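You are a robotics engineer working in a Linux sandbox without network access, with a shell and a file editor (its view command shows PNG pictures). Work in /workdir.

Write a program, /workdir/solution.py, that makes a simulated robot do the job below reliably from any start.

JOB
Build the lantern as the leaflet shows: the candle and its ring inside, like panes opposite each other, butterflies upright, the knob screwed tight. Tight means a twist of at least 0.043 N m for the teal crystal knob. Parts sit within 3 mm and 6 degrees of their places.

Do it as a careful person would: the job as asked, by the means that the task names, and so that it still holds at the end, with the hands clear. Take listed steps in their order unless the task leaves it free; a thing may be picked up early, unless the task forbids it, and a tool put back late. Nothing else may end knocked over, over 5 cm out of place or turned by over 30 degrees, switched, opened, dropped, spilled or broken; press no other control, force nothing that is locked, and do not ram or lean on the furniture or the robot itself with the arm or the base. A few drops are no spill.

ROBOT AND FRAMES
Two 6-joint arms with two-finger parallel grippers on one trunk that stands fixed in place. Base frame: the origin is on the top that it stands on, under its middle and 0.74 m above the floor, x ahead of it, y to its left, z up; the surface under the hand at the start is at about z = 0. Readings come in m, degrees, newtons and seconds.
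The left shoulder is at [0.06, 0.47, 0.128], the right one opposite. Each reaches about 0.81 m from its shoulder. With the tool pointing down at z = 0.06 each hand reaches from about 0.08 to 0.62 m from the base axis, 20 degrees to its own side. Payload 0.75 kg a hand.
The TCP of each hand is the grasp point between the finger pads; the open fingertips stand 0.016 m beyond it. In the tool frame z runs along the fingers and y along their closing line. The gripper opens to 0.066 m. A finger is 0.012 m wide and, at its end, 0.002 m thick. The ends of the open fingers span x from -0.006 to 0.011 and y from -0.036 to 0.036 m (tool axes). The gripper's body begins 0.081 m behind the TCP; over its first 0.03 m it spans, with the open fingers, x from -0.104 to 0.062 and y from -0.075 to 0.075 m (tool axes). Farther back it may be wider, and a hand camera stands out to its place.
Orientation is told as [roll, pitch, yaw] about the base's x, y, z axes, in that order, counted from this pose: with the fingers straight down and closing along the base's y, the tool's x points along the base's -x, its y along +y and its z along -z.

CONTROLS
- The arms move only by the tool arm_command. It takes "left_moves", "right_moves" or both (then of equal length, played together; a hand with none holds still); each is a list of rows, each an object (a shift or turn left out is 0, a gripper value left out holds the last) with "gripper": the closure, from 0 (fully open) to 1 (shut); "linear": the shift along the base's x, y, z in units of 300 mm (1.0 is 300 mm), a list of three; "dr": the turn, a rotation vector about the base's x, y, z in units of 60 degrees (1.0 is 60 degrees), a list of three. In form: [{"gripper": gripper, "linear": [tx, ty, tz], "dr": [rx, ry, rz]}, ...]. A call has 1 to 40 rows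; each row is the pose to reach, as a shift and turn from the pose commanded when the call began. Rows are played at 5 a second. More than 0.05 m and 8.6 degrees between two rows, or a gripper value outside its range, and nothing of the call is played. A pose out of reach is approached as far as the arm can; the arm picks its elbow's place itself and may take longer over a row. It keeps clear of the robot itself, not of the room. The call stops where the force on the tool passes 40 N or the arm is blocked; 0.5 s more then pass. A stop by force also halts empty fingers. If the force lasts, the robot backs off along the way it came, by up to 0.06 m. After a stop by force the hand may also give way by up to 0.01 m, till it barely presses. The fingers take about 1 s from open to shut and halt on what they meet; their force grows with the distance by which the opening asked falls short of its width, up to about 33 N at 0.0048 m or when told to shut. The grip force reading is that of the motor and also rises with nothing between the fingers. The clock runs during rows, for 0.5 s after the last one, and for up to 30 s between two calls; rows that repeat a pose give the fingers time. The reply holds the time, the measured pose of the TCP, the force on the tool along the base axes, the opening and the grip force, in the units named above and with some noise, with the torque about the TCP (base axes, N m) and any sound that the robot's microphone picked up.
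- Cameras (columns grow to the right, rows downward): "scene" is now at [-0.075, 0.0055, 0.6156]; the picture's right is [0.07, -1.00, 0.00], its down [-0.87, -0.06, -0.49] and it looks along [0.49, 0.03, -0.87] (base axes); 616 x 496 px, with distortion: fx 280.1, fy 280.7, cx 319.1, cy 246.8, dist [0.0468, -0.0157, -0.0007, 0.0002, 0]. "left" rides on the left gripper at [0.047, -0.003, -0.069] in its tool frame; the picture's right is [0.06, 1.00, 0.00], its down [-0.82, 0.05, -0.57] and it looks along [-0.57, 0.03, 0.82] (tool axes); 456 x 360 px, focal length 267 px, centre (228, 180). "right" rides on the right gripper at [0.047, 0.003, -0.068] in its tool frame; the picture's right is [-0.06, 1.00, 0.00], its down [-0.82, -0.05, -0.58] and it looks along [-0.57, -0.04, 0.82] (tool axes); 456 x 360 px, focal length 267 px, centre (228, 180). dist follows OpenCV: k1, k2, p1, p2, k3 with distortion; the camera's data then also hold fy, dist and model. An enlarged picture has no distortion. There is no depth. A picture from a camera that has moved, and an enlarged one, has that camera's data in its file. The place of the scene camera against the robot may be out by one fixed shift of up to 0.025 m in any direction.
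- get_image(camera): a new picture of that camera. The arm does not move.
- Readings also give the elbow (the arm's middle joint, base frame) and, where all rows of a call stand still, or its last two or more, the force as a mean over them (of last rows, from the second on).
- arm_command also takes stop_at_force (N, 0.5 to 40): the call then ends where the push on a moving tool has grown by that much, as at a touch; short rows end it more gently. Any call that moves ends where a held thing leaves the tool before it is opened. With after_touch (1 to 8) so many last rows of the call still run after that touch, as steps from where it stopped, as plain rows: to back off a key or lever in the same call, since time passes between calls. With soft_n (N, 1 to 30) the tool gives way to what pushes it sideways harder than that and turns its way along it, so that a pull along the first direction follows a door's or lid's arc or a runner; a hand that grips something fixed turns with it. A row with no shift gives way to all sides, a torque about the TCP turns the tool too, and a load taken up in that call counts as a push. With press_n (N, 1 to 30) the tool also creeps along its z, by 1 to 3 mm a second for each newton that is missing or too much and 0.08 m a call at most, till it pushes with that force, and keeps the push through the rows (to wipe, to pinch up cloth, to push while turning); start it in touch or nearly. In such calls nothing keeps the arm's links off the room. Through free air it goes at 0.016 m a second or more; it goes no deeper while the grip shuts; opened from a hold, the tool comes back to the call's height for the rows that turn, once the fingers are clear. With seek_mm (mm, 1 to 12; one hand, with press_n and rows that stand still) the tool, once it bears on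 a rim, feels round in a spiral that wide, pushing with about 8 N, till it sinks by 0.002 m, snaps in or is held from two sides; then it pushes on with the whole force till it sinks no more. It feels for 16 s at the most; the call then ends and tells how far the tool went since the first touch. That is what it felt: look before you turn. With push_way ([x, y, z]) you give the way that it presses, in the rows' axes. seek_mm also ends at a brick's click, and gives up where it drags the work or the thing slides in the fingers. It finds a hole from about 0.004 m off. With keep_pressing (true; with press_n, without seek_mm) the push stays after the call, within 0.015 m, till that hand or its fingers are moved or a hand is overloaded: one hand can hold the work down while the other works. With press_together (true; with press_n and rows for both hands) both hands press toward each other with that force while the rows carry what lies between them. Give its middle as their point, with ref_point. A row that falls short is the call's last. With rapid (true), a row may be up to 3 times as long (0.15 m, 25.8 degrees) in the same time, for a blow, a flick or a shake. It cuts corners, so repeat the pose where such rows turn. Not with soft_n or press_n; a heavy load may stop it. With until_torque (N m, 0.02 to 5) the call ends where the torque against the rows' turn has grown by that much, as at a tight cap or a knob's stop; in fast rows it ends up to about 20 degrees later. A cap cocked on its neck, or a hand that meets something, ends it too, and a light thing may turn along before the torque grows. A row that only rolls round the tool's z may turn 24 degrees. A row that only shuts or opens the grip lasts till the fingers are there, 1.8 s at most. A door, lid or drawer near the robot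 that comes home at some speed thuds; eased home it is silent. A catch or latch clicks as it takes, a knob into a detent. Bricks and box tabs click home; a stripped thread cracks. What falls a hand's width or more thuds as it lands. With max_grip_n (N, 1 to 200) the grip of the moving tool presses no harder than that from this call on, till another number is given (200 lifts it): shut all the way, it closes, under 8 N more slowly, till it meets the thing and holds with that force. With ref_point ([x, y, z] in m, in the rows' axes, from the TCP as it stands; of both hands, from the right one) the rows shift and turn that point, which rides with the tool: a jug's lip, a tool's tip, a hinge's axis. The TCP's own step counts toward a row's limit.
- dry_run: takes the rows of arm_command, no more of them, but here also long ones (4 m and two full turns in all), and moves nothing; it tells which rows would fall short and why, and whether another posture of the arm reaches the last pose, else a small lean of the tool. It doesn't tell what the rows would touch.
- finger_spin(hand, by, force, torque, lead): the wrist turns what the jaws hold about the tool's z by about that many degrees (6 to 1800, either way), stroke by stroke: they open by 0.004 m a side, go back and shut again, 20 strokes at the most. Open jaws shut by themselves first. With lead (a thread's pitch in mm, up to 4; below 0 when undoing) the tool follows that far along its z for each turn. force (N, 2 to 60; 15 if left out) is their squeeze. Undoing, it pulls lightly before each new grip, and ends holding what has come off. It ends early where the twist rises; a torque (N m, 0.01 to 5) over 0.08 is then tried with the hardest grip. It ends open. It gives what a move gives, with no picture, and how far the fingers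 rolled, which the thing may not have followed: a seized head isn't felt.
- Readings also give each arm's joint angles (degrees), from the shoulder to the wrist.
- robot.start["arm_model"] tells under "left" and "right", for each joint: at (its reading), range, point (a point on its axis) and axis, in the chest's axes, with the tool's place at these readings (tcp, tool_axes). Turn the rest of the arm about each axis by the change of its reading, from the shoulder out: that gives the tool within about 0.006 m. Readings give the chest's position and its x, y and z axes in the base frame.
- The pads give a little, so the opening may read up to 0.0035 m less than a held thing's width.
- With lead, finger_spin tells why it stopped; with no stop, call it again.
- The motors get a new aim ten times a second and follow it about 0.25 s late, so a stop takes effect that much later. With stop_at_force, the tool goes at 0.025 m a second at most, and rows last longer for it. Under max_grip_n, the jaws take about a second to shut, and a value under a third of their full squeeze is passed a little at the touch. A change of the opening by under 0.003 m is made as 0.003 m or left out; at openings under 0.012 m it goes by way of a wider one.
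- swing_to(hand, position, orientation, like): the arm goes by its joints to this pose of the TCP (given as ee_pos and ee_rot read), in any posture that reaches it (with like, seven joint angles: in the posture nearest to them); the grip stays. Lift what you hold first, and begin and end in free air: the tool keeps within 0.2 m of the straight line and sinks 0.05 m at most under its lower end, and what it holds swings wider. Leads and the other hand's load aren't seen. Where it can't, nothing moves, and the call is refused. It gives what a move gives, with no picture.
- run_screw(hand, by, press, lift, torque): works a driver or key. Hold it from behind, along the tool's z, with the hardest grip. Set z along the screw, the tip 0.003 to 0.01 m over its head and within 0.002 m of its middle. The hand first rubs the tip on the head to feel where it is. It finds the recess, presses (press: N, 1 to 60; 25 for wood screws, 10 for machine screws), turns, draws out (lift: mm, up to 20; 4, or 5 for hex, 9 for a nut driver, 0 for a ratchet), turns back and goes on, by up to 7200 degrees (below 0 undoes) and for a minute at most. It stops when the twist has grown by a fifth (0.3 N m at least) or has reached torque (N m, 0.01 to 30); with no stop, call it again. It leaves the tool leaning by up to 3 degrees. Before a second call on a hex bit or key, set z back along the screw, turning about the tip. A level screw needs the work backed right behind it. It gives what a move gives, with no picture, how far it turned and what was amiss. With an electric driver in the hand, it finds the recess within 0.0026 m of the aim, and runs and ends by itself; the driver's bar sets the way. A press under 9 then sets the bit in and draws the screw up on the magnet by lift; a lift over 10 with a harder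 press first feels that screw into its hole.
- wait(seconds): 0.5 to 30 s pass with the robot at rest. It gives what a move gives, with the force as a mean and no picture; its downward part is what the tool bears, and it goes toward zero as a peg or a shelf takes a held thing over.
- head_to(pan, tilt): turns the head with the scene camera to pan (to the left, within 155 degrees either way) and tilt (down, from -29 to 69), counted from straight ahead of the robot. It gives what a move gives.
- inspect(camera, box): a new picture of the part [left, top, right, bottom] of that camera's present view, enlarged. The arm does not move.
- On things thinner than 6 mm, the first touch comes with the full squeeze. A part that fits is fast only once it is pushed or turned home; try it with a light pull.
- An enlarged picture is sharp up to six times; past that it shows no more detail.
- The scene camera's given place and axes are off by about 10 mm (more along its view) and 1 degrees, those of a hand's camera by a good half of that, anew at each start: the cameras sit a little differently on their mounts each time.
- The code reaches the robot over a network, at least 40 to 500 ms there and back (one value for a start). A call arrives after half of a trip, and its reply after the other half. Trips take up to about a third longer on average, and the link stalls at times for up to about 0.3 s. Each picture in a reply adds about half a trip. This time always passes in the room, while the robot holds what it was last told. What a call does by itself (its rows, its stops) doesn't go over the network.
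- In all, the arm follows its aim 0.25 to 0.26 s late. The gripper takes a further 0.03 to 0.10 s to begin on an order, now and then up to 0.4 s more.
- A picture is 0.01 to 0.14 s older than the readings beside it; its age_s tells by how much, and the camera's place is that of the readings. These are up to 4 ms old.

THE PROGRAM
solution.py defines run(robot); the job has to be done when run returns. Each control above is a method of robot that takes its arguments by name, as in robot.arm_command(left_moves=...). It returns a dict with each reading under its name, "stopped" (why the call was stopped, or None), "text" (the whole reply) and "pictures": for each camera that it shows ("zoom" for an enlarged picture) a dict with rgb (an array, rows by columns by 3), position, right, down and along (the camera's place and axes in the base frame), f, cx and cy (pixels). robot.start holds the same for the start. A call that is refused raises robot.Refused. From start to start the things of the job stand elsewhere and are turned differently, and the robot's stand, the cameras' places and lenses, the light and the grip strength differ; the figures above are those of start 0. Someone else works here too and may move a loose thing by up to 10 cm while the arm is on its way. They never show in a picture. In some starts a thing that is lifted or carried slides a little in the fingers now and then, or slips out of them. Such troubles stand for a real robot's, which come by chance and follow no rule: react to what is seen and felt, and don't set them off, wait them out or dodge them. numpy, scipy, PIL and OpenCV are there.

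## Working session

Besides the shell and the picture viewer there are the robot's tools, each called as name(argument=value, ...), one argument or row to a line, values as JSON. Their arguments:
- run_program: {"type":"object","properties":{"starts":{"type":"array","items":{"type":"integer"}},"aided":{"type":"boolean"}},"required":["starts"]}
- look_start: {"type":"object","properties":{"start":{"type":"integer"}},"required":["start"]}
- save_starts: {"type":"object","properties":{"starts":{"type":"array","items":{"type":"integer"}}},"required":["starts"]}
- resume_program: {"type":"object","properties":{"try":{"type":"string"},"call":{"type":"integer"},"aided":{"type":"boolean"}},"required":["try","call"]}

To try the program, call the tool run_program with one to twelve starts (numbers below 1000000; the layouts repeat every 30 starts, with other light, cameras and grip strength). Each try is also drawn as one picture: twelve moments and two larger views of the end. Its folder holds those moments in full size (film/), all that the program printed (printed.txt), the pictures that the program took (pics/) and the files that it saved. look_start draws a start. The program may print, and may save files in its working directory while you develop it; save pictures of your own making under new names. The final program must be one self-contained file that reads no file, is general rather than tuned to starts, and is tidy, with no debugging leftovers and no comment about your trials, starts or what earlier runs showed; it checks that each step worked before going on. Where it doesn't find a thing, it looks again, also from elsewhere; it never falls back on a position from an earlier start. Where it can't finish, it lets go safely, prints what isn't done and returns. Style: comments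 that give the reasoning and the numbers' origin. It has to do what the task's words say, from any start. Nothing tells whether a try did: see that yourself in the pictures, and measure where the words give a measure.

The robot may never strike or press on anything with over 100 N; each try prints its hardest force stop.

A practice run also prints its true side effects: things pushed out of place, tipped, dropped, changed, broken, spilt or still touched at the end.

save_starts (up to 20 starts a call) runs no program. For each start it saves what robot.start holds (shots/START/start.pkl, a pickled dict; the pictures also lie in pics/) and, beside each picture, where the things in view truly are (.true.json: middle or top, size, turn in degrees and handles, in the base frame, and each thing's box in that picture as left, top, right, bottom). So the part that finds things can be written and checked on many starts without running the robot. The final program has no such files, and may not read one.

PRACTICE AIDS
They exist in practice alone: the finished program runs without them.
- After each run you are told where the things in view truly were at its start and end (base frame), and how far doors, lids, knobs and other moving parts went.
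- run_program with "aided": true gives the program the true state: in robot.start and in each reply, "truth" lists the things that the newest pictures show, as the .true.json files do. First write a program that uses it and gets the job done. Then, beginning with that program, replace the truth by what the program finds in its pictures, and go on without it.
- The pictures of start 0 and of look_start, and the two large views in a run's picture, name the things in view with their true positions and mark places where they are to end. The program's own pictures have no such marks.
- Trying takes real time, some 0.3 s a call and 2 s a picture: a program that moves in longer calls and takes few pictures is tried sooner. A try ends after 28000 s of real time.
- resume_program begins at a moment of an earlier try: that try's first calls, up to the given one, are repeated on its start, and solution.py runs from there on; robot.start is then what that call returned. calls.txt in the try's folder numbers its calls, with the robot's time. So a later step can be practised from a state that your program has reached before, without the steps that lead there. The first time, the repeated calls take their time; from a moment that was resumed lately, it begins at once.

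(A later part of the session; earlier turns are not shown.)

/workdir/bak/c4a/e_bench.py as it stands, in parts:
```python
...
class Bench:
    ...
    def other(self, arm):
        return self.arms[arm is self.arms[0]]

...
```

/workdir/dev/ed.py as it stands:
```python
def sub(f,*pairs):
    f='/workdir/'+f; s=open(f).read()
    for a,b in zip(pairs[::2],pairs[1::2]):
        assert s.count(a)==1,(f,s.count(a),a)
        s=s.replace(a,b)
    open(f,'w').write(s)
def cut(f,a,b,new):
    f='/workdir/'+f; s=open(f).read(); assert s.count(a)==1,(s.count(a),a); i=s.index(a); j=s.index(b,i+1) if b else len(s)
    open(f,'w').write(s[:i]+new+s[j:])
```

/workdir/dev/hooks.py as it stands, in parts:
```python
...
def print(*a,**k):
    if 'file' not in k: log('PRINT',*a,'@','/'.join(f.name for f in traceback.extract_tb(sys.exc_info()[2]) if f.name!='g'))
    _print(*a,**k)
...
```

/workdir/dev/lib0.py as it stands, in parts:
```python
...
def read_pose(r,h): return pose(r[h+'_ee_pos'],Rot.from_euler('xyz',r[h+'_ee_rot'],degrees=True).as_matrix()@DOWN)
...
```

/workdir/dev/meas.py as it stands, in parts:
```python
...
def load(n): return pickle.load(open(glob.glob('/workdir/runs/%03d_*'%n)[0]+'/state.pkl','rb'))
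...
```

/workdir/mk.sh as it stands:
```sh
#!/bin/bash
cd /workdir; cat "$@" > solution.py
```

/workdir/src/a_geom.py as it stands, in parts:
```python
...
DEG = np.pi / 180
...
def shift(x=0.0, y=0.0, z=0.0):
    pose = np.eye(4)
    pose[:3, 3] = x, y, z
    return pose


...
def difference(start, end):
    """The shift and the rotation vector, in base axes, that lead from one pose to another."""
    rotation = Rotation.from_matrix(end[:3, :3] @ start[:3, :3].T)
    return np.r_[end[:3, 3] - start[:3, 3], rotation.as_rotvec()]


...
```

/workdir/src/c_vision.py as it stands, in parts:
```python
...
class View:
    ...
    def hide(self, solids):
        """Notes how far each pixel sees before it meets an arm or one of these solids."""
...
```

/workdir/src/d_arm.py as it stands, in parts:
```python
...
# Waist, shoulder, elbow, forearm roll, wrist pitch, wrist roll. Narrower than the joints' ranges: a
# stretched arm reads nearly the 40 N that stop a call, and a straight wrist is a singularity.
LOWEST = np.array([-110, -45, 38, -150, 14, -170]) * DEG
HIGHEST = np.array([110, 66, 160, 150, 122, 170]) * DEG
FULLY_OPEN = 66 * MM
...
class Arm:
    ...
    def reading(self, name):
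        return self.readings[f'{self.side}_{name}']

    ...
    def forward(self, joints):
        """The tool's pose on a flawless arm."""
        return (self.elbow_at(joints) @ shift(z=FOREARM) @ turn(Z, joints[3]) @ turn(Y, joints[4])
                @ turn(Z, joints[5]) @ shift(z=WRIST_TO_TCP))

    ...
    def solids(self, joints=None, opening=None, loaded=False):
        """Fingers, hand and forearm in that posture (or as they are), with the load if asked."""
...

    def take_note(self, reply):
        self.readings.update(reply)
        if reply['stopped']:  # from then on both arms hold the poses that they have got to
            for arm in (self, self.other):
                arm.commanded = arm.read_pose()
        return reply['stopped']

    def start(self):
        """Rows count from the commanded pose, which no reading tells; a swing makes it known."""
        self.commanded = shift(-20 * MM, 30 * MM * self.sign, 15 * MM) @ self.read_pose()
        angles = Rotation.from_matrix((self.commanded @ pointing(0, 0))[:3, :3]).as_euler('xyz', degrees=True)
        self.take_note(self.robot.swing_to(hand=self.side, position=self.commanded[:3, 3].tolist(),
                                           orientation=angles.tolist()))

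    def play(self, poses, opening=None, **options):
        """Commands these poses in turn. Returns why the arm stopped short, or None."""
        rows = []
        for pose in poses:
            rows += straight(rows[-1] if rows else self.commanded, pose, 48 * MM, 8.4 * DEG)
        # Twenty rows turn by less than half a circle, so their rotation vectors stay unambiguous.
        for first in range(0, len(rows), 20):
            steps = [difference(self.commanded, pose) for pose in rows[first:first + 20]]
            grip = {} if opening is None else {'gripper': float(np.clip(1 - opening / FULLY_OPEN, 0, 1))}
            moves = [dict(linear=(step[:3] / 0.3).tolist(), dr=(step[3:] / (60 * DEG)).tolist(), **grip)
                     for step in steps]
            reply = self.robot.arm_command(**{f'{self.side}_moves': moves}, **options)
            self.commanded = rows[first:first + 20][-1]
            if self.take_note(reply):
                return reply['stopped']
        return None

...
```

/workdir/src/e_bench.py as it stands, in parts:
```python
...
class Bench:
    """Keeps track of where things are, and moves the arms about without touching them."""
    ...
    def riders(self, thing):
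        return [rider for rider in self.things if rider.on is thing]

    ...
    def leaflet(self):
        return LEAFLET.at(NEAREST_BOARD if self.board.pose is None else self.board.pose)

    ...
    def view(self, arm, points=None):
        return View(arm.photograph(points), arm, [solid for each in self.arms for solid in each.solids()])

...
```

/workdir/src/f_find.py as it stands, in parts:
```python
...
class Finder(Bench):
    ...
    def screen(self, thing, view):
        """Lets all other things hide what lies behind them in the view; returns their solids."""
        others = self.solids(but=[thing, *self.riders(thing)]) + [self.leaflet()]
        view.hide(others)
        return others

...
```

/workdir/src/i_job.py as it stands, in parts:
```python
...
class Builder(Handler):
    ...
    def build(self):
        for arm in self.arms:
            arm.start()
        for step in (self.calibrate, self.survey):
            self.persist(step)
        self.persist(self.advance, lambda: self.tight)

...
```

```bash
cd /workdir && cat > /tmp/t.py <<'E'
import pickle,glob,collections
C=collections.Counter(); ex={}
for f in glob.glob('/workdir/runs/03[134]*/state.pkl'):
    for n,name,k,r in pickle.load(open(f,'rb'))['calls']:
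        for key in r:
            C[key]+=1; ex[key]=(f[14:26],n,str(r[key])[:100])
for k,v in C.items(): print(v,k,ex[k] if v<3000 else '')
E
python /tmp/t.py | cut -c1-220; cat > exp/dry2.py <<'E'

def run(robot):
    b=Bench(robot); a=b.arms[1]
    for x in b.arms: x.start()
    class P:
        def arm_command(s,**k):
            r=robot.arm_command(**k); s.r=r; return r
    p=P(); a.robot=p
    def go(q,text=False):
        T=a.forward(np.array(q)*DEG); a.play([T]*4)
        print(q,'->',(a.joints/DEG).round(1).tolist(),(difference(T,a.read_pose())[:3]*1e3).round(1))
        if text: print('   ',[l[:260] for l in p.r['text'].split('\n') if not l.split(':')[0].endswith(('pos','rot','force','moment','opening','angles','elbow','time_s','position','axes'))])
    home=[20,0,95,0,85,0]
    go([20,5,95,0,85,0]); go(home)
    go([0,-35,150,0,30,0],1); go([0,-35,162,0,30,0],1); go([0,-35,162,0,30,0],1); go([0,-35,140,0,30,0],1); go([20,5,95,0,85,0]); go(home)
    go([40,20,45,0,100,0]); T=shift(0.0,0,0.09)@a.commanded; a.play([T]*4); print(p.r['text'][-400:]); go([40,20,45,0,100,0]); go([20,5,95,0,85,0]); go(home)
E
./mk.sh src/[a-e]_*.py exp/dry2.py
```

```text
16741 stopped 
13762 time_s 
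13762 left_ee_pos 
13762 left_ee_rot 
13762 left_contact_force 
13762 left_moment 
13762 left_opening 
13762 left_finger_force 
13762 left_joint angles 
13762 left_elbow 
13762 right_ee_pos 
13762 right_ee_rot 
13762 right_contact_force 
13762 right_moment 
13762 right_opening 
13762 right_finger_force 
13762 right_joint angles 
13762 right_elbow 
13762 chest position 
13762 chest axes 
16741 truth 
12138 left_mean force 
12138 right_mean force 
5154 left joints allow a turn about the tool's z of 
8556 right joints allow a turn about the tool's z of 
470 taken ('031_start26/', 107, '')
14 1.89 times; it has an f, cx and cy of its own ('033_start15/', 407, '')
11 2.48 times; it has an f, cx and cy of its own ('034_start14/', 462, '')
5 2.58 times; it has an f, cx and cy of its own ('031_start26/', 17, '')
12 2.49 times; it has an f, cx and cy of its own ('031_start26/', 32, '')
7 2.50 times; it has an f, cx and cy of its own ('034_start14/', 12, '')
15 1.84 times; it has an f, cx and cy of its own ('034_start14/', 35, '')
9 1.95 times; it has an f, cx and cy of its own ('031_start26/', 228, '')
10 2.40 times; it has an f, cx and cy of its own ('033_start15/', 19, '')
12 1.86 times; it has an f, cx and cy of its own ('031_start26/', 35, '')
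10 2.41 times; it has an f, cx and cy of its own ('033_start15/', 444, '')
7 2.52 times; it has an f, cx and cy of its own ('034_start24/', 555, '')
8 1.96 times; it has an f, cx and cy of its own ('034_start14/', 30, '')
25 2.22 times; it has an f, cx and cy of its own ('031_start26/', 552, '')
2 3.39 times; it has an f, cx and cy of its own ('031_start7/s', 374, '')
5 3.28 times; it has an f, cx and cy of its own ('031_start26/', 393, '')
2 4.15 times; it has an f, cx and cy of its own ('031_start20/', 165, '')
1 4.77 times; it has an f, cx and cy of its own ('033_start23/', 82, '')
1 3.92 times; it has an f, cx and cy of its own ('033_start23/', 84, '')
31 5.00 times; it has an f, cx and cy of its own ('031_start26/', 165, '')
1 1.04 times; it has an f, cx and cy of its own ('033_start23/', 88, '')
26 1.51 times; it has an f, cx and cy of its own ('034_start14/', 477, '')
20 1.98 times; it has an f, cx and cy of its own ('031_start26/', 26, '')
14 2.16 times; it has an f, cx and cy of its own ('034_start16/', 92, '')
4 3.01 times; it has an f, cx and cy of its own ('033_start15/', 555, '')
13 2.43 times; it has an f, cx and cy of its own ('031_start26/', 73, '')
10 2.11 times; it has an f, cx and cy of its own ('031_start26/', 481, '')
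4 2.86 times; it has an f, cx and cy of its own ('034_start24/', 149, '')
4 2.95 times; it has an f, cx and cy of its own ('034_start24/', 614, '')
3 4.22 times; it has an f, cx and cy of its own ('031_start26/', 170, '')
1 4.46 times; it has an f, cx and cy of its own ('033_start23/', 172, '')
21 1.43 times; it has an f, cx and cy of its own ('033_start22/', 515, '')
18 1.87 times; it has an f, cx and cy of its own ('031_start26/', 459, '')
4 2.70 times; it has an f, cx and cy of its own ('033_start6/s', 195, '')
27 1.53 times; it has an f, cx and cy of its own ('031_start26/', 400, '')
7 1.34 times; it has an f, cx and cy of its own ('034_start14/', 364, '')
25 1.49 times; it has an f, cx and cy of its own ('031_start26/', 435, '')
20 1.46 times; it has an f, cx and cy of its own ('034_start24/', 204, '')
30 1.59 times; it has an f, cx and cy of its own ('031_start26/', 258, '')
26 1.58 times; it has an f, cx and cy of its own ('031_start26/', 431, '')
38 1.57 times; it has an f, cx and cy of its own ('031_start26/', 109, '')
15 2.02 times; it has an f, cx and cy of its own ('031_start26/', 71, '')
25 1.52 times; it has an f, cx and cy of its own ('034_start14/', 282, '')
9 1.93 times; it has an f, cx and cy of its own ('034_start16/', 769, '')
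6 1.23 times; it has an f, cx and cy of its own ('034_start14/', 254, '')
33 1.56 times; it has an f, cx and cy of its own ('031_start26/', 217, '')
7 1.16 times; it has an f, cx and cy of its own ('034_start16/', 225, '')
26 1.45 times; it has an f, cx and cy of its own ('031_start26/', 295, '')
25 1.47 times; it has an f, cx and cy of its own ('034_start14/', 544, '')
19 1.60 times; it has an f, cx and cy of its own ('031_start26/', 241, '')
27 1.55 times; it has an f, cx and cy of its own ('031_start26/', 398, '')
13 2.08 times; it has an f, cx and cy of its own ('031_start26/', 289, '')
32 1.54 times; it has an f, cx and cy of its own ('031_start26/', 337, '')
4 1.06 times; it has an f, cx and cy of its own ('033_start29/', 345, '')
22 1.64 times; it has an f, cx and cy of its own ('031_start26/', 268, '')
19 2.12 times; it has an f, cx and cy of its own ('033_start15/', 527, '')
10 2.84 times; it has an f, cx and cy of its own ('031_start26/', 642, '')
11 1.73 times; it has an f, cx and cy of its own ('031_start26/', 396, '')
15 2.25 times; it has an f, cx and cy of its own ('034_start14/', 14, '')
6 2.85 times; it has an f, cx and cy of its own ('031_start13/', 207, '')
19 1.75 times; it has an f, cx and cy of its own ('034_start24/', 72, '')
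8 2.83 times; it has an f, cx and cy of its own ('033_start15/', 620, '')
8 1.72 times; it has an f, cx and cy of its own ('034_start14/', 450, '')
5 3.18 times; it has an f, cx and cy of its own ('031_start26/', 77, '')
13 1.74 times; it has an f, cx and cy of its own ('031_start26/', 256, '')
6 3.16 times; it has an f, cx and cy of its own ('033_start6/s', 341, '')
17 1.62 times; it has an f, cx and cy of its own ('031_start26/', 185, '')
5 2.91 times; it has an f, cx and cy of its own ('034_start14/', 140, '')
3 3.23 times; it has an f, cx and cy of its own ('034_start16/', 143, '')
21 1.77 times; it has an f, cx and cy of its own ('034_start16/', 699, '')
11 2.27 times; it has an f, cx and cy of its own ('031_start26/', 535, '')
23 1.78 times; it has an f, cx and cy of its own ('031_start26/', 374, '')
19 1.83 times; it has an f, cx and cy of its own ('033_start15/', 419, '')
1 3.67 times; it has an f, cx and cy of its own ('033_start23/', 651, '')
15 1.41 times; it has an f, cx and cy of its own ('033_start15/', 421, '')
16 1.67 times; it has an f, cx and cy of its own ('034_start14/', 512, '')
16 2.29 times; it has an f, cx and cy of its own ('031_start26/', 322, '')
6 3.52 times; it has an f, cx and cy of its own ('033_start15/', 77, '')
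12 1.90 times; it has an f, cx and cy of its own ('034_start14/', 69, '')
12 1.81 times; it has an f, cx and cy of its own ('031_start26/', 345, '')
9 2.35 times; it has an f, cx and cy of its own ('034_start24/', 600, '')
5 3.49 times; it has an f, cx and cy of its own ('034_start24/', 76, '')
8 2.46 times; it has an f, cx and cy of its own ('034_start16/', 743, '')
11 1.69 times; it has an f, cx and cy of its own ('034_start24/', 451, '')
8 1.32 times; it has an f, cx and cy of its own ('034_start24/', 224, '')
3 3.63 times; it has an f, cx and cy of its own ('033_start16/', 433, '')
7 1.14 times; it has an f, cx and cy of its own ('033_start6/s', 177, '')
11 2.01 times; it has an f, cx and cy of its own ('034_start14/', 335, '')
16 2.20 times; it has an f, cx and cy of its own ('034_start14/', 424, '')
18 2.45 times; it has an f, cx and cy of its own ('031_start26/', 126, '')
10 2.14 times; it has an f, cx and cy of its own ('034_start14/', 367, '')
21 2.04 times; it has an f, cx and cy of its own ('031_start26/', 484, '')
6 2.99 times; it has an f, cx and cy of its own ('031_start26/', 549, '')
6 2.78 times; it has an f, cx and cy of its own ('034_start14/', 570, '')
45 stopped in row 3 (right hand) ('031_start26/', 637, 'the torque grew by the amount asked; the commanded pose is now the measured one')
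12 1.79 times; it has an f, cx and cy of its own ('031_start26/', 411, '')
6 2.68 times; it has an f, cx and cy of its own ('031_start26/', 557, '')
10 2.39 times; it has an f, cx and cy of its own ('031_start13/', 573, '')
10 1.94 times; it has an f, cx and cy of its own ('034_start14/', 499, '')
11 2.13 times; it has an f, cx and cy of its own ('034_start24/', 29, '')
15 2.24 times; it has an f, cx and cy of its own ('031_start26/', 360, '')
16 1.99 times; it has an f, cx and cy of its own ('031_start26/', 253, '')
8 2.60 times; it has an f, cx and cy of its own ('033_start6/s', 589, '')
15 2.36 times; it has an f, cx and cy of its own ('033_start15/', 497, '')
17 1.76 times; it has an f, cx and cy of its own ('031_start26/', 446, '')
18 2.03 times; it has an f, cx and cy of its own ('031_start26/', 173, '')
8 2.44 times; it has an f, cx and cy of its own ('031_start26/', 533, '')
2 4.04 times; it has an f, cx and cy of its own ('031_start20/', 79, '')
3 3.27 times; it has an f, cx and cy of its own ('031_start20/', 149, '')
3 4.11 times; it has an f, cx and cy of its own ('033_start16/', 82, '')
2 4.57 times; it has an f, cx and cy of its own ('031_start13/', 85, '')
5 4.91 times; it has an f, cx and cy of its own ('034_start16/', 86, '')
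5 1.15 times; it has an f, cx and cy of its own ('033_start22/', 545, '')
7 1.22 times; it has an f, cx and cy of its own ('033_start15/', 87, '')
14 2.09 times; it has an f, cx and cy of its own ('034_start14/', 21, '')
4 2.93 times; it has an f, cx and cy of its own ('033_start15/', 127, '')
5 2.73 times; it has an f, cx and cy of its own ('031_start20/', 262, '')
3 3.07 times; it has an f, cx and cy of its own ('033_start15/', 142, '')
2 4.19 times; it has an f, cx and cy of its own ('033_start6/s', 170, '')
4 3.46 times; it has an f, cx and cy of its own ('031_start20/', 77, '')
24 1.44 times; it has an f, cx and cy of its own ('033_start15/', 280, '')
4 1.28 times; it has an f, cx and cy of its own ('034_start16/', 310, '')
13 2.07 times; it has an f, cx and cy of its own ('034_start14/', 236, '')
7 1.13 times; it has an f, cx and cy of its own ('033_start6/s', 87, '')
7 1.36 times; it has an f, cx and cy of its own ('034_start16/', 515, '')
14 2.23 times; it has an f, cx and cy of its own ('033_start15/', 145, '')
17 2.06 times; it has an f, cx and cy of its own ('031_start26/', 188, '')
11 1.10 times; it has an f, cx and cy of its own ('033_start22/', 585, '')
7 1.38 times; it has an f, cx and cy of its own ('034_start14/', 487, '')
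26 1.63 times; it has an f, cx and cy of its own ('031_start26/', 271, '')
12 2.00 times; it has an f, cx and cy of its own ('033_start15/', 317, '')
14 2.19 times; it has an f, cx and cy of its own ('031_start26/', 523, '')
14 2.31 times; it has an f, cx and cy of its own ('034_start16/', 39, '')
3 2.77 times; it has an f, cx and cy of its own ('033_start15/', 548, '')
7 2.61 times; it has an f, cx and cy of its own ('034_start14/', 265, '')
15 2.05 times; it has an f, cx and cy of its own ('033_start15/', 14, '')
4 3.10 times; it has an f, cx and cy of its own ('031_start0/s', 437, '')
8 2.80 times; it has an f, cx and cy of its own ('034_start14/', 639, '')
16 2.10 times; it has an f, cx and cy of its own ('031_start26/', 28, '')
12 2.30 times; it has an f, cx and cy of its own ('031_start26/', 520, '')
7 2.63 times; it has an f, cx and cy of its own ('031_start13/', 536, '')
13 1.92 times; it has an f, cx and cy of its own ('033_start15/', 499, '')
9 2.21 times; it has an f, cx and cy of its own ('034_start14/', 547, '')
10 2.28 times; it has an f, cx and cy of its own ('034_start24/', 386, '')
10 2.42 times; it has an f, cx and cy of its own ('031_start26/', 15, '')
14 2.47 times; it has an f, cx and cy of its own ('033_start6/s', 479, '')
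6 2.67 times; it has an f, cx and cy of its own ('031_start26/', 501, '')
4 3.35 times; it has an f, cx and cy of its own ('031_start13/', 412, '')
7 3.47 times; it has an f, cx and cy of its own ('033_start15/', 161, '')
5 4.07 times; it has an f, cx and cy of its own ('033_start15/', 79, '')
9 1.50 times; it has an f, cx and cy of its own ('034_start14/', 353, '')
2 3.03 times; it has an f, cx and cy of its own ('034_start24/', 571, '')
2 2.89 times; it has an f, cx and cy of its own ('033_start6/s', 425, '')
5 2.92 times; it has an f, cx and cy of its own ('034_start16/', 185, '')
2 4.79 times; it has an f, cx and cy of its own ('033_start6/s', 81, '')
5 3.42 times; it has an f, cx and cy of its own ('031_start26/', 155, '')
6 2.51 times; it has an f, cx and cy of its own ('031_start18/', 367, '')
5 3.50 times; it has an f, cx and cy of its own ('033_start29/', 539, '')
3 3.37 times; it has an f, cx and cy of its own ('033_start22/', 498, '')
2 4.42 times; it has an f, cx and cy of its own ('033_start6/s', 174, '')
16 1.82 times; it has an f, cx and cy of its own ('033_start15/', 472, '')
11 1.91 times; it has an f, cx and cy of its own ('033_start15/', 244, '')
5 1.35 times; it has an f, cx and cy of its own ('034_start16/', 270, '')
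11 1.88 times; it has an f, cx and cy of its own ('031_start26/', 409, '')
15 1.61 times; it has an f, cx and cy of its own ('034_start24/', 488, '')
18 1.65 times; it has an f, cx and cy of its own ('031_start26/', 470, '')
10 2.34 times; it has an f, cx and cy of its own ('034_start24/', 602, '')
1 3.57 times; it has an f, cx and cy of its own ('033_start20/', 380, '')
9 1.07 times; it has an f, cx and cy of its own ('034_start24/', 100, '')
2 3.09 times; it has an f, cx and cy of its own ('031_start11/', 397, '')
9 1.31 times; it has an f, cx and cy of its own ('034_start14/', 210, '')
7 2.88 times; it has an f, cx and cy of its own ('031_start26/', 618, '')
2 3.44 times; it has an f, cx and cy of its own ('031_start9/s', 168, '')
17 1.80 times; it has an f, cx and cy of its own ('031_start26/', 348, '')
14 1.40 times; it has an f, cx and cy of its own ('031_start13/', 481, '')
23 1.66 times; it has an f, cx and cy of its own ('034_start14/', 413, '')
9 2.71 times; it has an f, cx and cy of its own ('034_start16/', 222, '')
6 2.98 times; it has an f, cx and cy of its own ('034_start24/', 616, '')
5 2.82 times; it has an f, cx and cy of its own ('033_start3/s', 709, '')
4 2.56 times; it has an f, cx and cy of its own ('034_start24/', 553, '')
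4 3.38 times; it has an f, cx and cy of its own ('034_start14/', 155, '')
3 3.55 times; it has an f, cx and cy of its own ('033_start29/', 402, '')
2 3.90 times; it has an f, cx and cy of its own ('034_start22/', 86, '')
2 4.33 times; it has an f, cx and cy of its own ('031_start10/', 114, '')
1 4.87 times; it has an f, cx and cy of its own ('031_start9/s', 182, '')
14 1.68 times; it has an f, cx and cy of its own ('033_start15/', 486, '')
4 2.62 times; it has an f, cx and cy of its own ('034_start16/', 20, '')
7 2.17 times; it has an f, cx and cy of its own ('031_start26/', 124, '')
11 2.33 times; it has an f, cx and cy of its own ('031_start13/', 27, '')
8 2.54 times; it has an f, cx and cy of its own ('033_start15/', 12, '')
1 3.77 times; it has an f, cx and cy of its own ('031_start12/', 79, '')
7 3.08 times; it has an f, cx and cy of its own ('033_start15/', 514, '')
6 2.53 times; it has an f, cx and cy of its own ('033_start15/', 32, '')
5 3.48 times; it has an f, cx and cy of its own ('033_start15/', 360, '')
1 4.24 times; it has an f, cx and cy of its own ('031_start12/', 91, '')
1 4.92 times; it has an f, cx and cy of its own ('031_start12/', 93, '')
4 3.79 times; it has an f, cx and cy of its own ('031_start0/s', 191, '')
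2 4.82 times; it has an f, cx and cy of its own ('033_start15/', 81, '')
5 1.08 times; it has an f, cx and cy of its own ('031_start26/', 498, '')
15 1.97 times; it has an f, cx and cy of its own ('033_start15/', 262, '')
3 2.96 times; it has an f, cx and cy of its own ('033_start29/', 172, '')
11 2.18 times; it has an f, cx and cy of its own ('031_start26/', 495, '')
5 3.31 times; it has an f, cx and cy of its own ('034_start14/', 158, '')
3 3.21 times; it has an f, cx and cy of its own ('034_start24/', 78, '')
2 4.12 times; it has an f, cx and cy of its own ('031_start18/', 221, '')
2 4.34 times; it has an f, cx and cy of its own ('031_start18/', 89, '')
1 4.96 times; it has an f, cx and cy of its own ('034_start17/', 84, '')
5 1.05 times; it has an f, cx and cy of its own ('034_start14/', 441, '')
2 2.72 times; it has an f, cx and cy of its own ('031_start5/s', 575, '')
5 2.97 times; it has an f, cx and cy of its own ('034_start24/', 618, '')
1 4.73 times; it has an f, cx and cy of its own ('034_start17/', 164, '')
5 3.60 times; it has an f, cx and cy of its own ('033_start3/s', 497, '')
4 1.33 times; it has an f, cx and cy of its own ('033_start22/', 504, '')
13 1.85 times; it has an f, cx and cy of its own ('034_start14/', 250, '')
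5 1.25 times; it has an f, cx and cy of its own ('031_start13/', 237, '')
12 1.42 times; it has an f, cx and cy of its own ('031_start26/', 449, '')
3 1.18 times; it has an f, cx and cy of its own ('034_start14/', 514, '')
4 1.12 times; it has an f, cx and cy of its own ('033_start22/', 461, '')
21 1.48 times; it has an f, cx and cy of its own ('031_start26/', 437, '')
5 2.57 times; it has an f, cx and cy of its own ('033_start3/s', 610, '')
5 2.90 times; it has an f, cx and cy of its own ('034_start16/', 878, '')
9 2.37 times; it has an f, cx and cy of its own ('031_start26/', 37, '')
9 1.70 times; it has an f, cx and cy of its own ('031_start26/', 231, '')
5 3.20 times; it has an f, cx and cy of its own ('031_start11/', 159, '')
4 3.74 times; it has an f, cx and cy of its own ('031_start13/', 177, '')
1 4.60 times; it has an f, cx and cy of its own ('031_start5/s', 88, '')
2 4.40 times; it has an f, cx and cy of its own ('031_start7/s', 82, '')
3 1.39 times; it has an f, cx and cy of its own ('034_start9/s', 522, '')
4 2.76 times; it has an f, cx and cy of its own ('033_start3/s', 73, '')
1 4.18 times; it has an f, cx and cy of its own ('031_start5/s', 164, '')
3 3.58 times; it has an f, cx and cy of its own ('031_start7/s', 184, '')
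1 3.62 times; it has an f, cx and cy of its own ('031_start5/s', 180, '')
3 3.66 times; it has an f, cx and cy of its own ('034_start24/', 189, '')
3 3.17 times; it has an f, cx and cy of its own ('031_start18/', 192, '')
6 3.12 times; it has an f, cx and cy of its own ('033_start15/', 403, '')
8 right hand out of reach, approached as far as the arm can ('034_start24/', 654, "row 3 (row 3: the arm would meet the robot's body; short by 0.007 m and 0.0 degrees)")
2 3.61 times; it has an f, cx and cy of its own ('031_start0/s', 394, '')
6 2.94 times; it has an f, cx and cy of its own ('034_start14/', 566, '')
9 2.15 times; it has an f, cx and cy of its own ('033_start15/', 507, '')
1 3.70 times; it has an f, cx and cy of its own ('031_start10/', 104, '')
3 3.56 times; it has an f, cx and cy of its own ('031_start26/', 467, '')
3 4.32 times; it has an f, cx and cy of its own ('033_start3/s', 168, '')
2 4.48 times; it has an f, cx and cy of its own ('031_start0/s', 527, '')
2 4.94 times; it has an f, cx and cy of its own ('033_start15/', 83, '')
4 1.09 times; it has an f, cx and cy of its own ('034_start14/', 398, '')
10 2.26 times; it has an f, cx and cy of its own ('031_start26/', 10, '')
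4 2.74 times; it has an f, cx and cy of its own ('031_start13/', 158, '')
2 3.75 times; it has an f, cx and cy of its own ('033_start29/', 76, '')
10 2.32 times; it has an f, cx and cy of its own ('031_start26/', 19, '')
5 3.45 times; it has an f, cx and cy of its own ('031_start13/', 155, '')
6 3.06 times; it has an f, cx and cy of its own ('031_start26/', 138, '')
3 2.87 times; it has an f, cx and cy of its own ('031_start26/', 616, '')
2 3.51 times; it has an f, cx and cy of its own ('031_start26/', 332, '')
1 3.99 times; it has an f, cx and cy of its own ('031_start10/', 526, '')
5 2.75 times; it has an f, cx and cy of its own ('034_start14/', 539, '')
6 2.65 times; it has an f, cx and cy of its own ('034_start24/', 649, '')
4 stopped in row 4 (right hand) ('031_start20/', 541, 'the force on the tool passed its limit at 44 N (the readings are from after the stop); the commanded')
4 3.13 times; it has an f, cx and cy of its own ('031_start13/', 463, '')
4 3.15 times; it has an f, cx and cy of its own ('031_start7/s', 78, '')
3 3.30 times; it has an f, cx and cy of its own ('034_start14/', 73, '')
2 4.00 times; it has an f, cx and cy of its own ('033_start3/s', 79, '')
2 4.98 times; it has an f, cx and cy of its own ('034_start9/s', 156, '')
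1 4.53 times; it has an f, cx and cy of its own ('034_start9/s', 86, '')
2 4.97 times; it has an f, cx and cy of its own ('033_start29/', 89, '')
6 3.05 times; it has an f, cx and cy of its own ('034_start24/', 569, '')
2 1.21 times; it has an f, cx and cy of its own ('034_start16/', 548, '')
5 1.17 times; it has an f, cx and cy of its own ('031_start13/', 307, '')
4 1.30 times; it has an f, cx and cy of its own ('033_start3/s', 297, '')
1 1.19 times; it has an f, cx and cy of its own ('034_start9/s', 559, '')
3 2.59 times; it has an f, cx and cy of its own ('031_start11/', 11, '')
538 head pan, tilt ('031_start0/s', 664, '[3.7, 60.9]')
4 1.71 times; it has an f, cx and cy of its own ('031_start26/', 233, '')
2 3.33 times; it has an f, cx and cy of its own ('033_start15/', 481, '')
2 4.36 times; it has an f, cx and cy of its own ('031_start13/', 79, '')
6 4.41 times; it has an f, cx and cy of its own ('033_start15/', 170, '')
2 3.22 times; it has an f, cx and cy of its own ('033_start16/', 560, '')
3 2.66 times; it has an f, cx and cy of its own ('034_start24/', 510, '')
2 3.40 times; it has an f, cx and cy of its own ('034_start14/', 178, '')
4 2.81 times; it has an f, cx and cy of its own ('031_start26/', 620, '')
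11 2.38 times; it has an f, cx and cy of its own ('034_start14/', 32, '')
2 stopped in row 8 (right hand) ('033_start29/', 733, 'the held thing left the tool; the commanded pose is now the measured one')
3 3.41 times; it has an f, cx and cy of its own ('033_start15/', 75, '')
1 3.34 times; it has an f, cx and cy of its own ('034_start22/', 81, '')
1 4.86 times; it has an f, cx and cy of its own ('034_start22/', 88, '')
1 4.76 times; it has an f, cx and cy of its own ('034_start22/', 178, '')
3 2.55 times; it has an f, cx and cy of its own ('034_start14/', 37, '')
1 3.93 times; it has an f, cx and cy of its own ('031_start18/', 91, '')
3 3.32 times; it has an f, cx and cy of its own ('033_start6/s', 76, '')
1 3.73 times; it has an f, cx and cy of its own ('031_start18/', 478, '')
2 3.54 times; it has an f, cx and cy of its own ('031_start13/', 502, '')
2 3.65 times; it has an f, cx and cy of its own ('033_start16/', 176, '')
1 4.43 times; it has an f, cx and cy of its own ('031_start11/', 169, '')
4 1.37 times; it has an f, cx and cy of its own ('031_start13/', 213, '')
2 3.43 times; it has an f, cx and cy of its own ('033_start22/', 77, '')
4 3.11 times; it has an f, cx and cy of its own ('034_start16/', 818, '')
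3 2.69 times; it has an f, cx and cy of its own ('034_start24/', 74, '')
1 4.67 times; it has an f, cx and cy of its own ('031_start20/', 159, '')
77 stops so far ('031_start20/', 541, '7, the hardest at 48 N')
9 1.29 times; it has an f, cx and cy of its own ('033_start15/', 463, '')
1 stopped in row 7 (right hand) ('031_start20/', 532, 'the force on the tool passed its limit at 47 N (the readings are from after the stop); the commanded')
1 stopped in row 5 (right hand) ('031_start20/', 538, 'the force on the tool passed its limit at 40 N (the readings are from after the stop); the commanded')
1 4.90 times; it has an f, cx and cy of its own ('033_start16/', 88, '')
2 4.78 times; it has an f, cx and cy of its own ('034_start16/', 90, '')
2 4.35 times; it has an f, cx and cy of its own ('033_start29/', 85, '')
1 4.14 times; it has an f, cx and cy of its own ('033_start16/', 172, '')
3 3.02 times; it has an f, cx and cy of its own ('034_start24/', 567, '')
1 4.21 times; it has an f, cx and cy of its own ('033_start29/', 80, '')
1 3.95 times; it has an f, cx and cy of its own ('033_start29/', 82, '')
2 3.76 times; it has an f, cx and cy of its own ('033_start29/', 168, '')
4 1.20 times; it has an f, cx and cy of its own ('033_start15/', 268, '')
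2 3.14 times; it has an f, cx and cy of its own ('031_start26/', 428, '')
1 4.13 times; it has an f, cx and cy of its own ('031_start7/s', 80, '')
1 4.89 times; it has an f, cx and cy of its own ('031_start7/s', 84, '')
2 3.53 times; it has an f, cx and cy of its own ('034_start14/', 75, '')
1 3.91 times; it has an f, cx and cy of its own ('033_start22/', 86, '')
1 4.85 times; it has an f, cx and cy of its own ('033_start22/', 88, '')
1 3.69 times; it has an f, cx and cy of its own ('033_start22/', 174, '')
6 1.11 times; it has an f, cx and cy of its own ('031_start26/', 472, '')
1 3.24 times; it has an f, cx and cy of its own ('033_start22/', 538, '')
1 4.58 times; it has an f, cx and cy of its own ('033_start3/s', 82, '')
2 4.06 times; it has an f, cx and cy of its own ('034_start24/', 80, '')
1 4.44 times; it has an f, cx and cy of its own ('033_start3/s', 177, '')
2 1.27 times; it has an f, cx and cy of its own ('031_start13/', 270, '')
2 3.04 times; it has an f, cx and cy of its own ('033_start6/s', 127, '')
5 2.79 times; it has an f, cx and cy of its own ('034_start14/', 574, '')
1 3.72 times; it has an f, cx and cy of its own ('033_start6/s', 74, '')
1 4.62 times; it has an f, cx and cy of its own ('033_start6/s', 83, '')
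2 3.19 times; it has an f, cx and cy of its own ('031_start26/', 153, '')
1 4.20 times; it has an f, cx and cy of its own ('034_start16/', 82, '')
1 4.84 times; it has an f, cx and cy of its own ('034_start16/', 88, '')
1 4.50 times; it has an f, cx and cy of its own ('034_start16/', 195, '')
1 1.24 times; it has an f, cx and cy of its own ('034_start16/', 356, '')
2 4.10 times; it has an f, cx and cy of its own ('031_start26/', 79, '')
1 4.30 times; it has an f, cx and cy of its own ('031_start13/', 83, '')
1 3.85 times; it has an f, cx and cy of its own ('031_start13/', 172, '')
2 3.25 times; it has an f, cx and cy of its own ('033_start15/', 166, '')
2 4.47 times; it has an f, cx and cy of its own ('034_start24/', 85, '')
1 4.75 times; it has an f, cx and cy of its own ('034_start24/', 181, '')
1 1.26 times; it has an f, cx and cy of its own ('033_start15/', 368, '')
1 4.08 times; it has an f, cx and cy of its own ('034_start14/', 77, '')
1 4.80 times; it has an f, cx and cy of its own ('034_start14/', 79, '')
1 3.00 times; it has an f, cx and cy of its own ('034_start14/', 137, '')
1 3.78 times; it has an f, cx and cy of its own ('031_start26/', 75, '')
1 4.59 times; it has an f, cx and cy of its own ('031_start26/', 81, '')
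1 2.64 times; it has an f, cx and cy of its own ('031_start26/', 200, '')
1 stopped in row 1 (right hand) ('031_start26/', 614, 'the held thing left the tool; the commanded pose is now the measured one')
```

run_program(
  starts=[24],
  aided=true,
)

```text
start 24: the program ran to its end; ended at 27 s after 15 calls; force stops 0; side effects: none; picture: runs/036_start24/film.png
truly, at the start (base frame, m): lantern base middle [0.264, -0.048, 0.021], turned 178.0 degrees; cream votive candle middle [0.175, 0.176, 0.045], turned -74.0 degrees; gold candle ring middle [0.101, -0.209, 0.014], turned -89.0 degrees; lantern post middle [0.201, 0.09, 0.082], turned -90.0 degrees; butterfly pane middle [0.199, -0.19, 0.066], turned -90.0 degrees; lantern post middle [0.249, 0.09, 0.082], turned -90.0 degrees; teal pane middle [0.295, -0.19, 0.066], turned -90.0 degrees; lantern post middle [0.297, 0.09, 0.082], turned -90.0 degrees; butterfly pane middle [0.247, -0.19, 0.066], turned -90.0 degrees; lantern post middle [0.345, 0.09, 0.082], turned -90.0 degrees; teal pane middle [0.343, -0.19, 0.066], turned -90.0 degrees; lantern roof middle [0.326, 0.293, 0.032], turned -133.0 degrees; teal crystal knob middle [0.267, -0.352, 0.022], turned 85.0 degrees; leaflet middle [0.49, -0.035, 0.133], turned -90.0 degrees; post rack middle [0.273, 0.09, 0.019], turned -90.0 degrees; green project board middle [0.223, -0.035, 0.004], turned -90.0 degrees
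truly, at the end (base frame, m): lantern base middle [0.264, -0.048, 0.021], turned 178.0 degrees; cream votive candle middle [0.175, 0.176, 0.045], turned -74.0 degrees; gold candle ring middle [0.101, -0.209, 0.014], turned -89.0 degrees; lantern post middle [0.201, 0.09, 0.082], turned -90.0 degrees; butterfly pane middle [0.199, -0.19, 0.066], turned -90.0 degrees; lantern post middle [0.249, 0.09, 0.082], turned -90.0 degrees; teal pane middle [0.295, -0.19, 0.066], turned -90.0 degrees; lantern post middle [0.297, 0.09, 0.082], turned -90.0 degrees; butterfly pane middle [0.247, -0.19, 0.066], turned -90.0 degrees; lantern post middle [0.345, 0.09, 0.082], turned -90.0 degrees; teal pane middle [0.343, -0.19, 0.066], turned -90.0 degrees; lantern roof middle [0.326, 0.293, 0.032], turned -133.0 degrees; teal crystal knob middle [0.267, -0.352, 0.022], turned 85.0 degrees; post rack middle [0.273, 0.09, 0.019], turned -90.0 degrees; pane rack middle [0.273, -0.19, 0.02], turned -90.0 degrees; leaflet middle [0.49, -0.035, 0.133], turned -90.0 degrees
[20, 5, 95, 0, 85, 0] -> [20.2, 4.9, 96.1, -0.1, 85.1, 0.2] [-5.7 -0.7 -4.9]
[20, 0, 95, 0, 85, 0] -> [19.9, 2.0, 95.9, -0.1, 85.1, -0.0] [ -1.2  -1.2 -16.7]
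[0, -35, 150, 0, 30, 0] -> [0.6, -34.2, 150.1, -1.2, 30.4, 1.3] [-1.7  0.5 -5.1]
    ["right joints allow a turn about the tool's z of: [170.0, -170.0]"]
[0, -35, 162, 0, 30, 0] -> [0.0, -35.1, 161.9, 0.0, 30.3, -0.3] [-0.1  0.1  0.7]
    ["right joints allow a turn about the tool's z of: [40.0, -40.0]"]
[0, -35, 162, 0, 30, 0] -> [0.0, -35.1, 161.9, 0.0, 30.3, -0.3] [-0.1  0.1  0.7]
    ["right joints allow a turn about the tool's z of: [40.0, -40.0]"]
[0, -35, 140, 0, 30, 0] -> [-0.0, -35.1, 140.8, -0.5, 30.7, 0.5] [-5.1 -1.  -7.2]
    ["right joints allow a turn about the tool's z of: [170.0, -170.0]"]
[20, 5, 95, 0, 85, 0] -> [19.7, 4.9, 96.2, -0.0, 84.4, -0.2] [-2.7 -2.7 -5.2]
[20, 0, 95, 0, 85, 0] -> [19.9, 2.0, 95.7, -0.1, 85.0, -0.0] [ -0.2  -1.3 -16.2]
[40, 20, 45, 0, 100, 0] -> [40.0, 19.9, 46.5, 0.1, 99.4, 0.5] [-0.1 -0.  -6.6]
0
right_joint angles: [40.0, 32.6, 0.0, 15.7, 0.0, 117.9, 0.3]
right_elbow: [0.2218, -0.3337, 0.3491]
right hand out of reach, approached as far as the arm can: row 1 (row 1: the arm is stretched; short by 0.006 m and 0.0 degrees)
right joints allow a turn about the tool's z of: [170.0, -170.0]
chest position: [0.0001, -0.0001, 0.128]
chest axes: [[1.0, 0.0, 0.0], [0.0, 1.0, 0.0], [0.0, 0.0, 1.0]]
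[40, 20, 45, 0, 100, 0] -> [40.0, 17.5, 62.6, 0.1, 87.5, 0.1] [  2.2   2.7 -70.8]
[20, 5, 95, 0, 85, 0] -> [20.1, 9.0, 102.1, 0.1, 75.4, 0.3] [ -1.1   0.8 -62.4]
[20, 0, 95, 0, 85, 0] -> [20.1, 3.9, 102.6, -0.1, 75.5, 0.3] [  1.8   0.9 -63.8]
```

```bash
cd /workdir; cat > exp/dry3.py <<'E'

def run(robot):
    b=Bench(robot); l,a=b.arms
    for x in b.arms: x.start()
    def ref(x,tag):
        out=[]
        for rep in range(3):
            for q in ([-20*x.sign,-5,90,0,80,0],[-25*x.sign,5,95,0,85,0]):
                T=x.forward(np.array(q)*DEG); x.play([T]*4)
            out.append(difference(T,x.read_pose()))
        m=np.mean(out,0); print(tag,x.side,(m[:3]*1e3).round(1),(m[3:]/DEG).round(2))
    def sync(x):
        T=x.read_pose(); t=x.readings['time_s']
        r=robot.swing_to(hand=x.side,position=x.reading('ee_pos'),orientation=x.reading('ee_rot'),like=x.reading('joint angles'))
        x.readings.update(r); x.commanded=T; print('sync',x.side,r['stopped'],round(r['time_s']-t,1),(difference(T,x.read_pose())[:3]*1e3).round(1),[k for k in r if 'swing' in k or 'swung' in k])
    ref(l,'first'); ref(a,'first')
    sync(a); ref(l,'after right sync'); ref(a,'after right sync')
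    a.play([a.forward(np.array([25,-10,95,0,85,0])*DEG)]*4); sync(a); ref(a,'after falling sync')
    a.play([a.forward(np.array([40,20,45,0,100,0])*DEG)]*4); a.play([shift(0,0,.09)@a.commanded]*4); sync(a); ref(a,'after short'); ref(l,'after short')
    print(a.play([a.forward(np.array([25,-15,95,0,85,0])*DEG)]*4,stop_at_force=1.0)); ref(a,'after stop'); ref(l,'after stop')
    sync(a); sync(l); ref(a,'synced'); ref(l,'synced')
E
./mk.sh src/[a-e]_*.py exp/dry3.py
```

```text
(no output)
```

run_program(
  starts=[24],
  aided=true,
)

```text
start 24: the program ran to its end; ended at 140 s after 77 calls; force stops 0; side effects: none; picture: runs/037_start24/film.png
truly, at the start (base frame, m): lantern base middle [0.264, -0.048, 0.021], turned 178.0 degrees; cream votive candle middle [0.175, 0.176, 0.045], turned -74.0 degrees; gold candle ring middle [0.101, -0.209, 0.014], turned -89.0 degrees; lantern post middle [0.201, 0.09, 0.082], turned -90.0 degrees; butterfly pane middle [0.199, -0.19, 0.066], turned -90.0 degrees; lantern post middle [0.249, 0.09, 0.082], turned -90.0 degrees; teal pane middle [0.295, -0.19, 0.066], turned -90.0 degrees; lantern post middle [0.297, 0.09, 0.082], turned -90.0 degrees; butterfly pane middle [0.247, -0.19, 0.066], turned -90.0 degrees; lantern post middle [0.345, 0.09, 0.082], turned -90.0 degrees; teal pane middle [0.343, -0.19, 0.066], turned -90.0 degrees; lantern roof middle [0.326, 0.293, 0.032], turned -133.0 degrees; teal crystal knob middle [0.267, -0.352, 0.022], turned 85.0 degrees; leaflet middle [0.49, -0.035, 0.133], turned -90.0 degrees; post rack middle [0.273, 0.09, 0.019], turned -90.0 degrees; green project board middle [0.223, -0.035, 0.004], turned -90.0 degrees
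truly, at the end (base frame, m): lantern base middle [0.264, -0.048, 0.021], turned 178.0 degrees; cream votive candle middle [0.175, 0.176, 0.045], turned -74.0 degrees; gold candle ring middle [0.101, -0.209, 0.014], turned -89.0 degrees; lantern post middle [0.201, 0.09, 0.082], turned -90.0 degrees; butterfly pane middle [0.199, -0.19, 0.066], turned -90.0 degrees; lantern post middle [0.249, 0.09, 0.082], turned -90.0 degrees; teal pane middle [0.295, -0.19, 0.066], turned -90.0 degrees; lantern post middle [0.297, 0.09, 0.082], turned -90.0 degrees; butterfly pane middle [0.247, -0.19, 0.066], turned -90.0 degrees; lantern post middle [0.345, 0.09, 0.082], turned -90.0 degrees; teal pane middle [0.343, -0.19, 0.066], turned -90.0 degrees; lantern roof middle [0.326, 0.293, 0.032], turned -133.0 degrees; teal crystal knob middle [0.267, -0.352, 0.022], turned 85.0 degrees; pane rack middle [0.273, -0.19, 0.02], turned -90.0 degrees; post rack middle [0.273, 0.09, 0.019], turned -90.0 degrees; leaflet middle [0.49, -0.035, 0.133], turned -90.0 degrees
first left [ 1.3  0.4 -0.4] [-0.14 -0.45  0.13]
first right [ 1.2 -0.7 -0.6] [ 0.04 -0.17 -0.2 ]
sync right None 0.9 [ 0.2  0.  -0.5] []
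after right sync left [1.6 0.5 0.4] [-0.1  -0.29  0.13]
after right sync right [ 2.  -0.3 -0.4] [ 0.13 -0.2  -0.14]
sync right None 1.0 [ 0.2 -0.2 -0.3] []
after falling sync right [ 1.2 -1.  -0.4] [ 0.01 -0.18 -0.06]
sync right None 1.0 [ 1.9  1.5 -6.8] []
after short right [ 0.8 -0.4 -0.4] [ 0.03 -0.06 -0.07]
after short left [1.7 0.4 0.3] [-0.07 -0.3   0.09]
stopped in row 1 (right hand): the force on the tool changed by as much as was asked; the commanded pose now lies on the row's line, as far along as the tool got
after stop right [ 0.  -0.9  5.9] [ 0.58 -0.94 -0.04]
after stop left [ 2.  -0.2  6.9] [-0.61 -1.23  0.1 ]
sync right None 0.9 [ 0.3 -0.2 -1. ] []
sync left None 0.9 [ 0.1  0.2 -1. ] []
synced right [ 1.5 -0.3 -0.3] [ 0.05 -0.27 -0.06]
synced left [ 1.2 -0.6 -0.1] [-0.07 -0.23 -0.04]
```

```bash
cd /workdir && cp -r src bak/c6a && python - <<'E'
exec(open('dev/ed.py').read())
cut('src/d_arm.py',"    def take_note(self, reply):","    def play(self",'''    def settle(self):
        """Rows count from the commanded pose, which no reading tells; a swing on the spot makes it known."""
        self.commanded = self.read_pose()
        with contextlib.suppress(self.robot.Refused):
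            self.readings.update(self.robot.swing_to(hand=self.side, position=self.reading('ee_pos'),
                                                     orientation=self.reading('ee_rot'),
                                                     like=self.reading('joint angles')))

''')
sub('src/d_arm.py',"""            if self.take_note(reply):
                return reply['stopped']
""","""            self.readings.update(reply)
            if reply['stopped'] or 'out of reach' in reply['text']:
                # Either one changes the commanded poses by centimetres, a stop those of both arms.
                self.settle()
                self.other.settle()
                return reply['stopped'] or 'fell short of its aim'
""",
"""# stretched arm reads nearly the 40 N that stop a call, and a straight wrist is a singularity.
""","""# stretched arm reads nearly the 40 N that stop a call, one folded by 153 degrees is halted by its own
# foot, and a straight wrist is a singularity.
""","[110, 66, 160, 150, 122, 170]","[110, 66, 149, 150, 122, 170]")
sub('src/i_job.py',"arm.start()","arm.settle()")
sub('src/f_find.py','''        """Lets all other things hide what lies behind them in the view; returns their solids."""
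        others = self.solids(but=[thing, *self.riders(thing)]) + [self.leaflet()]
        view.hide(others)
''','''        """Lets the leaflet and all other things hide what lies behind them; returns the things' solids."""
        others = self.solids(but=[thing, *self.riders(thing)])
        view.hide(others + [self.leaflet()])
''')
E
cat > dev/t_cases.py <<'E'
# collects the pairs of views used for gauging
exec(open('/workdir/dev/vt.py').read())
out=[]
for f in sorted(glob.glob('/workdir/runs/03[134]*/state.pkl')):
    V=pickle.load(open(f,'rb'))['views']
    for i,(a,b) in enumerate(zip(V,V[1:])):
        if all('look_across' in d['tag'] and any(d['load']) for d in (a,b)) and not ('look_across' in V[i-1]['tag'] and any(V[i-1]['load']) and out and out[-1][0]==f[14:-10] and out[-1][1]==i-1):
            out.append((f[14:-10],i,a,b))
print(len(out)); print([t for t in out[5][3]['truth'] if 'post' in t['name']][0])
pickle.dump(out,open('/tmp/cases.pkl','wb'))
E
python dev/t_cases.py | cut -c1-500
```

```text
373
{'name': 'lantern post', 'centre': [0.259, -0.091, 0.079], 'size': [0.016, 0.016, 0.129], 'yaw': -75.0, 'tilt': 0, 'foot_top_z': [0.015, 0.144]}
```

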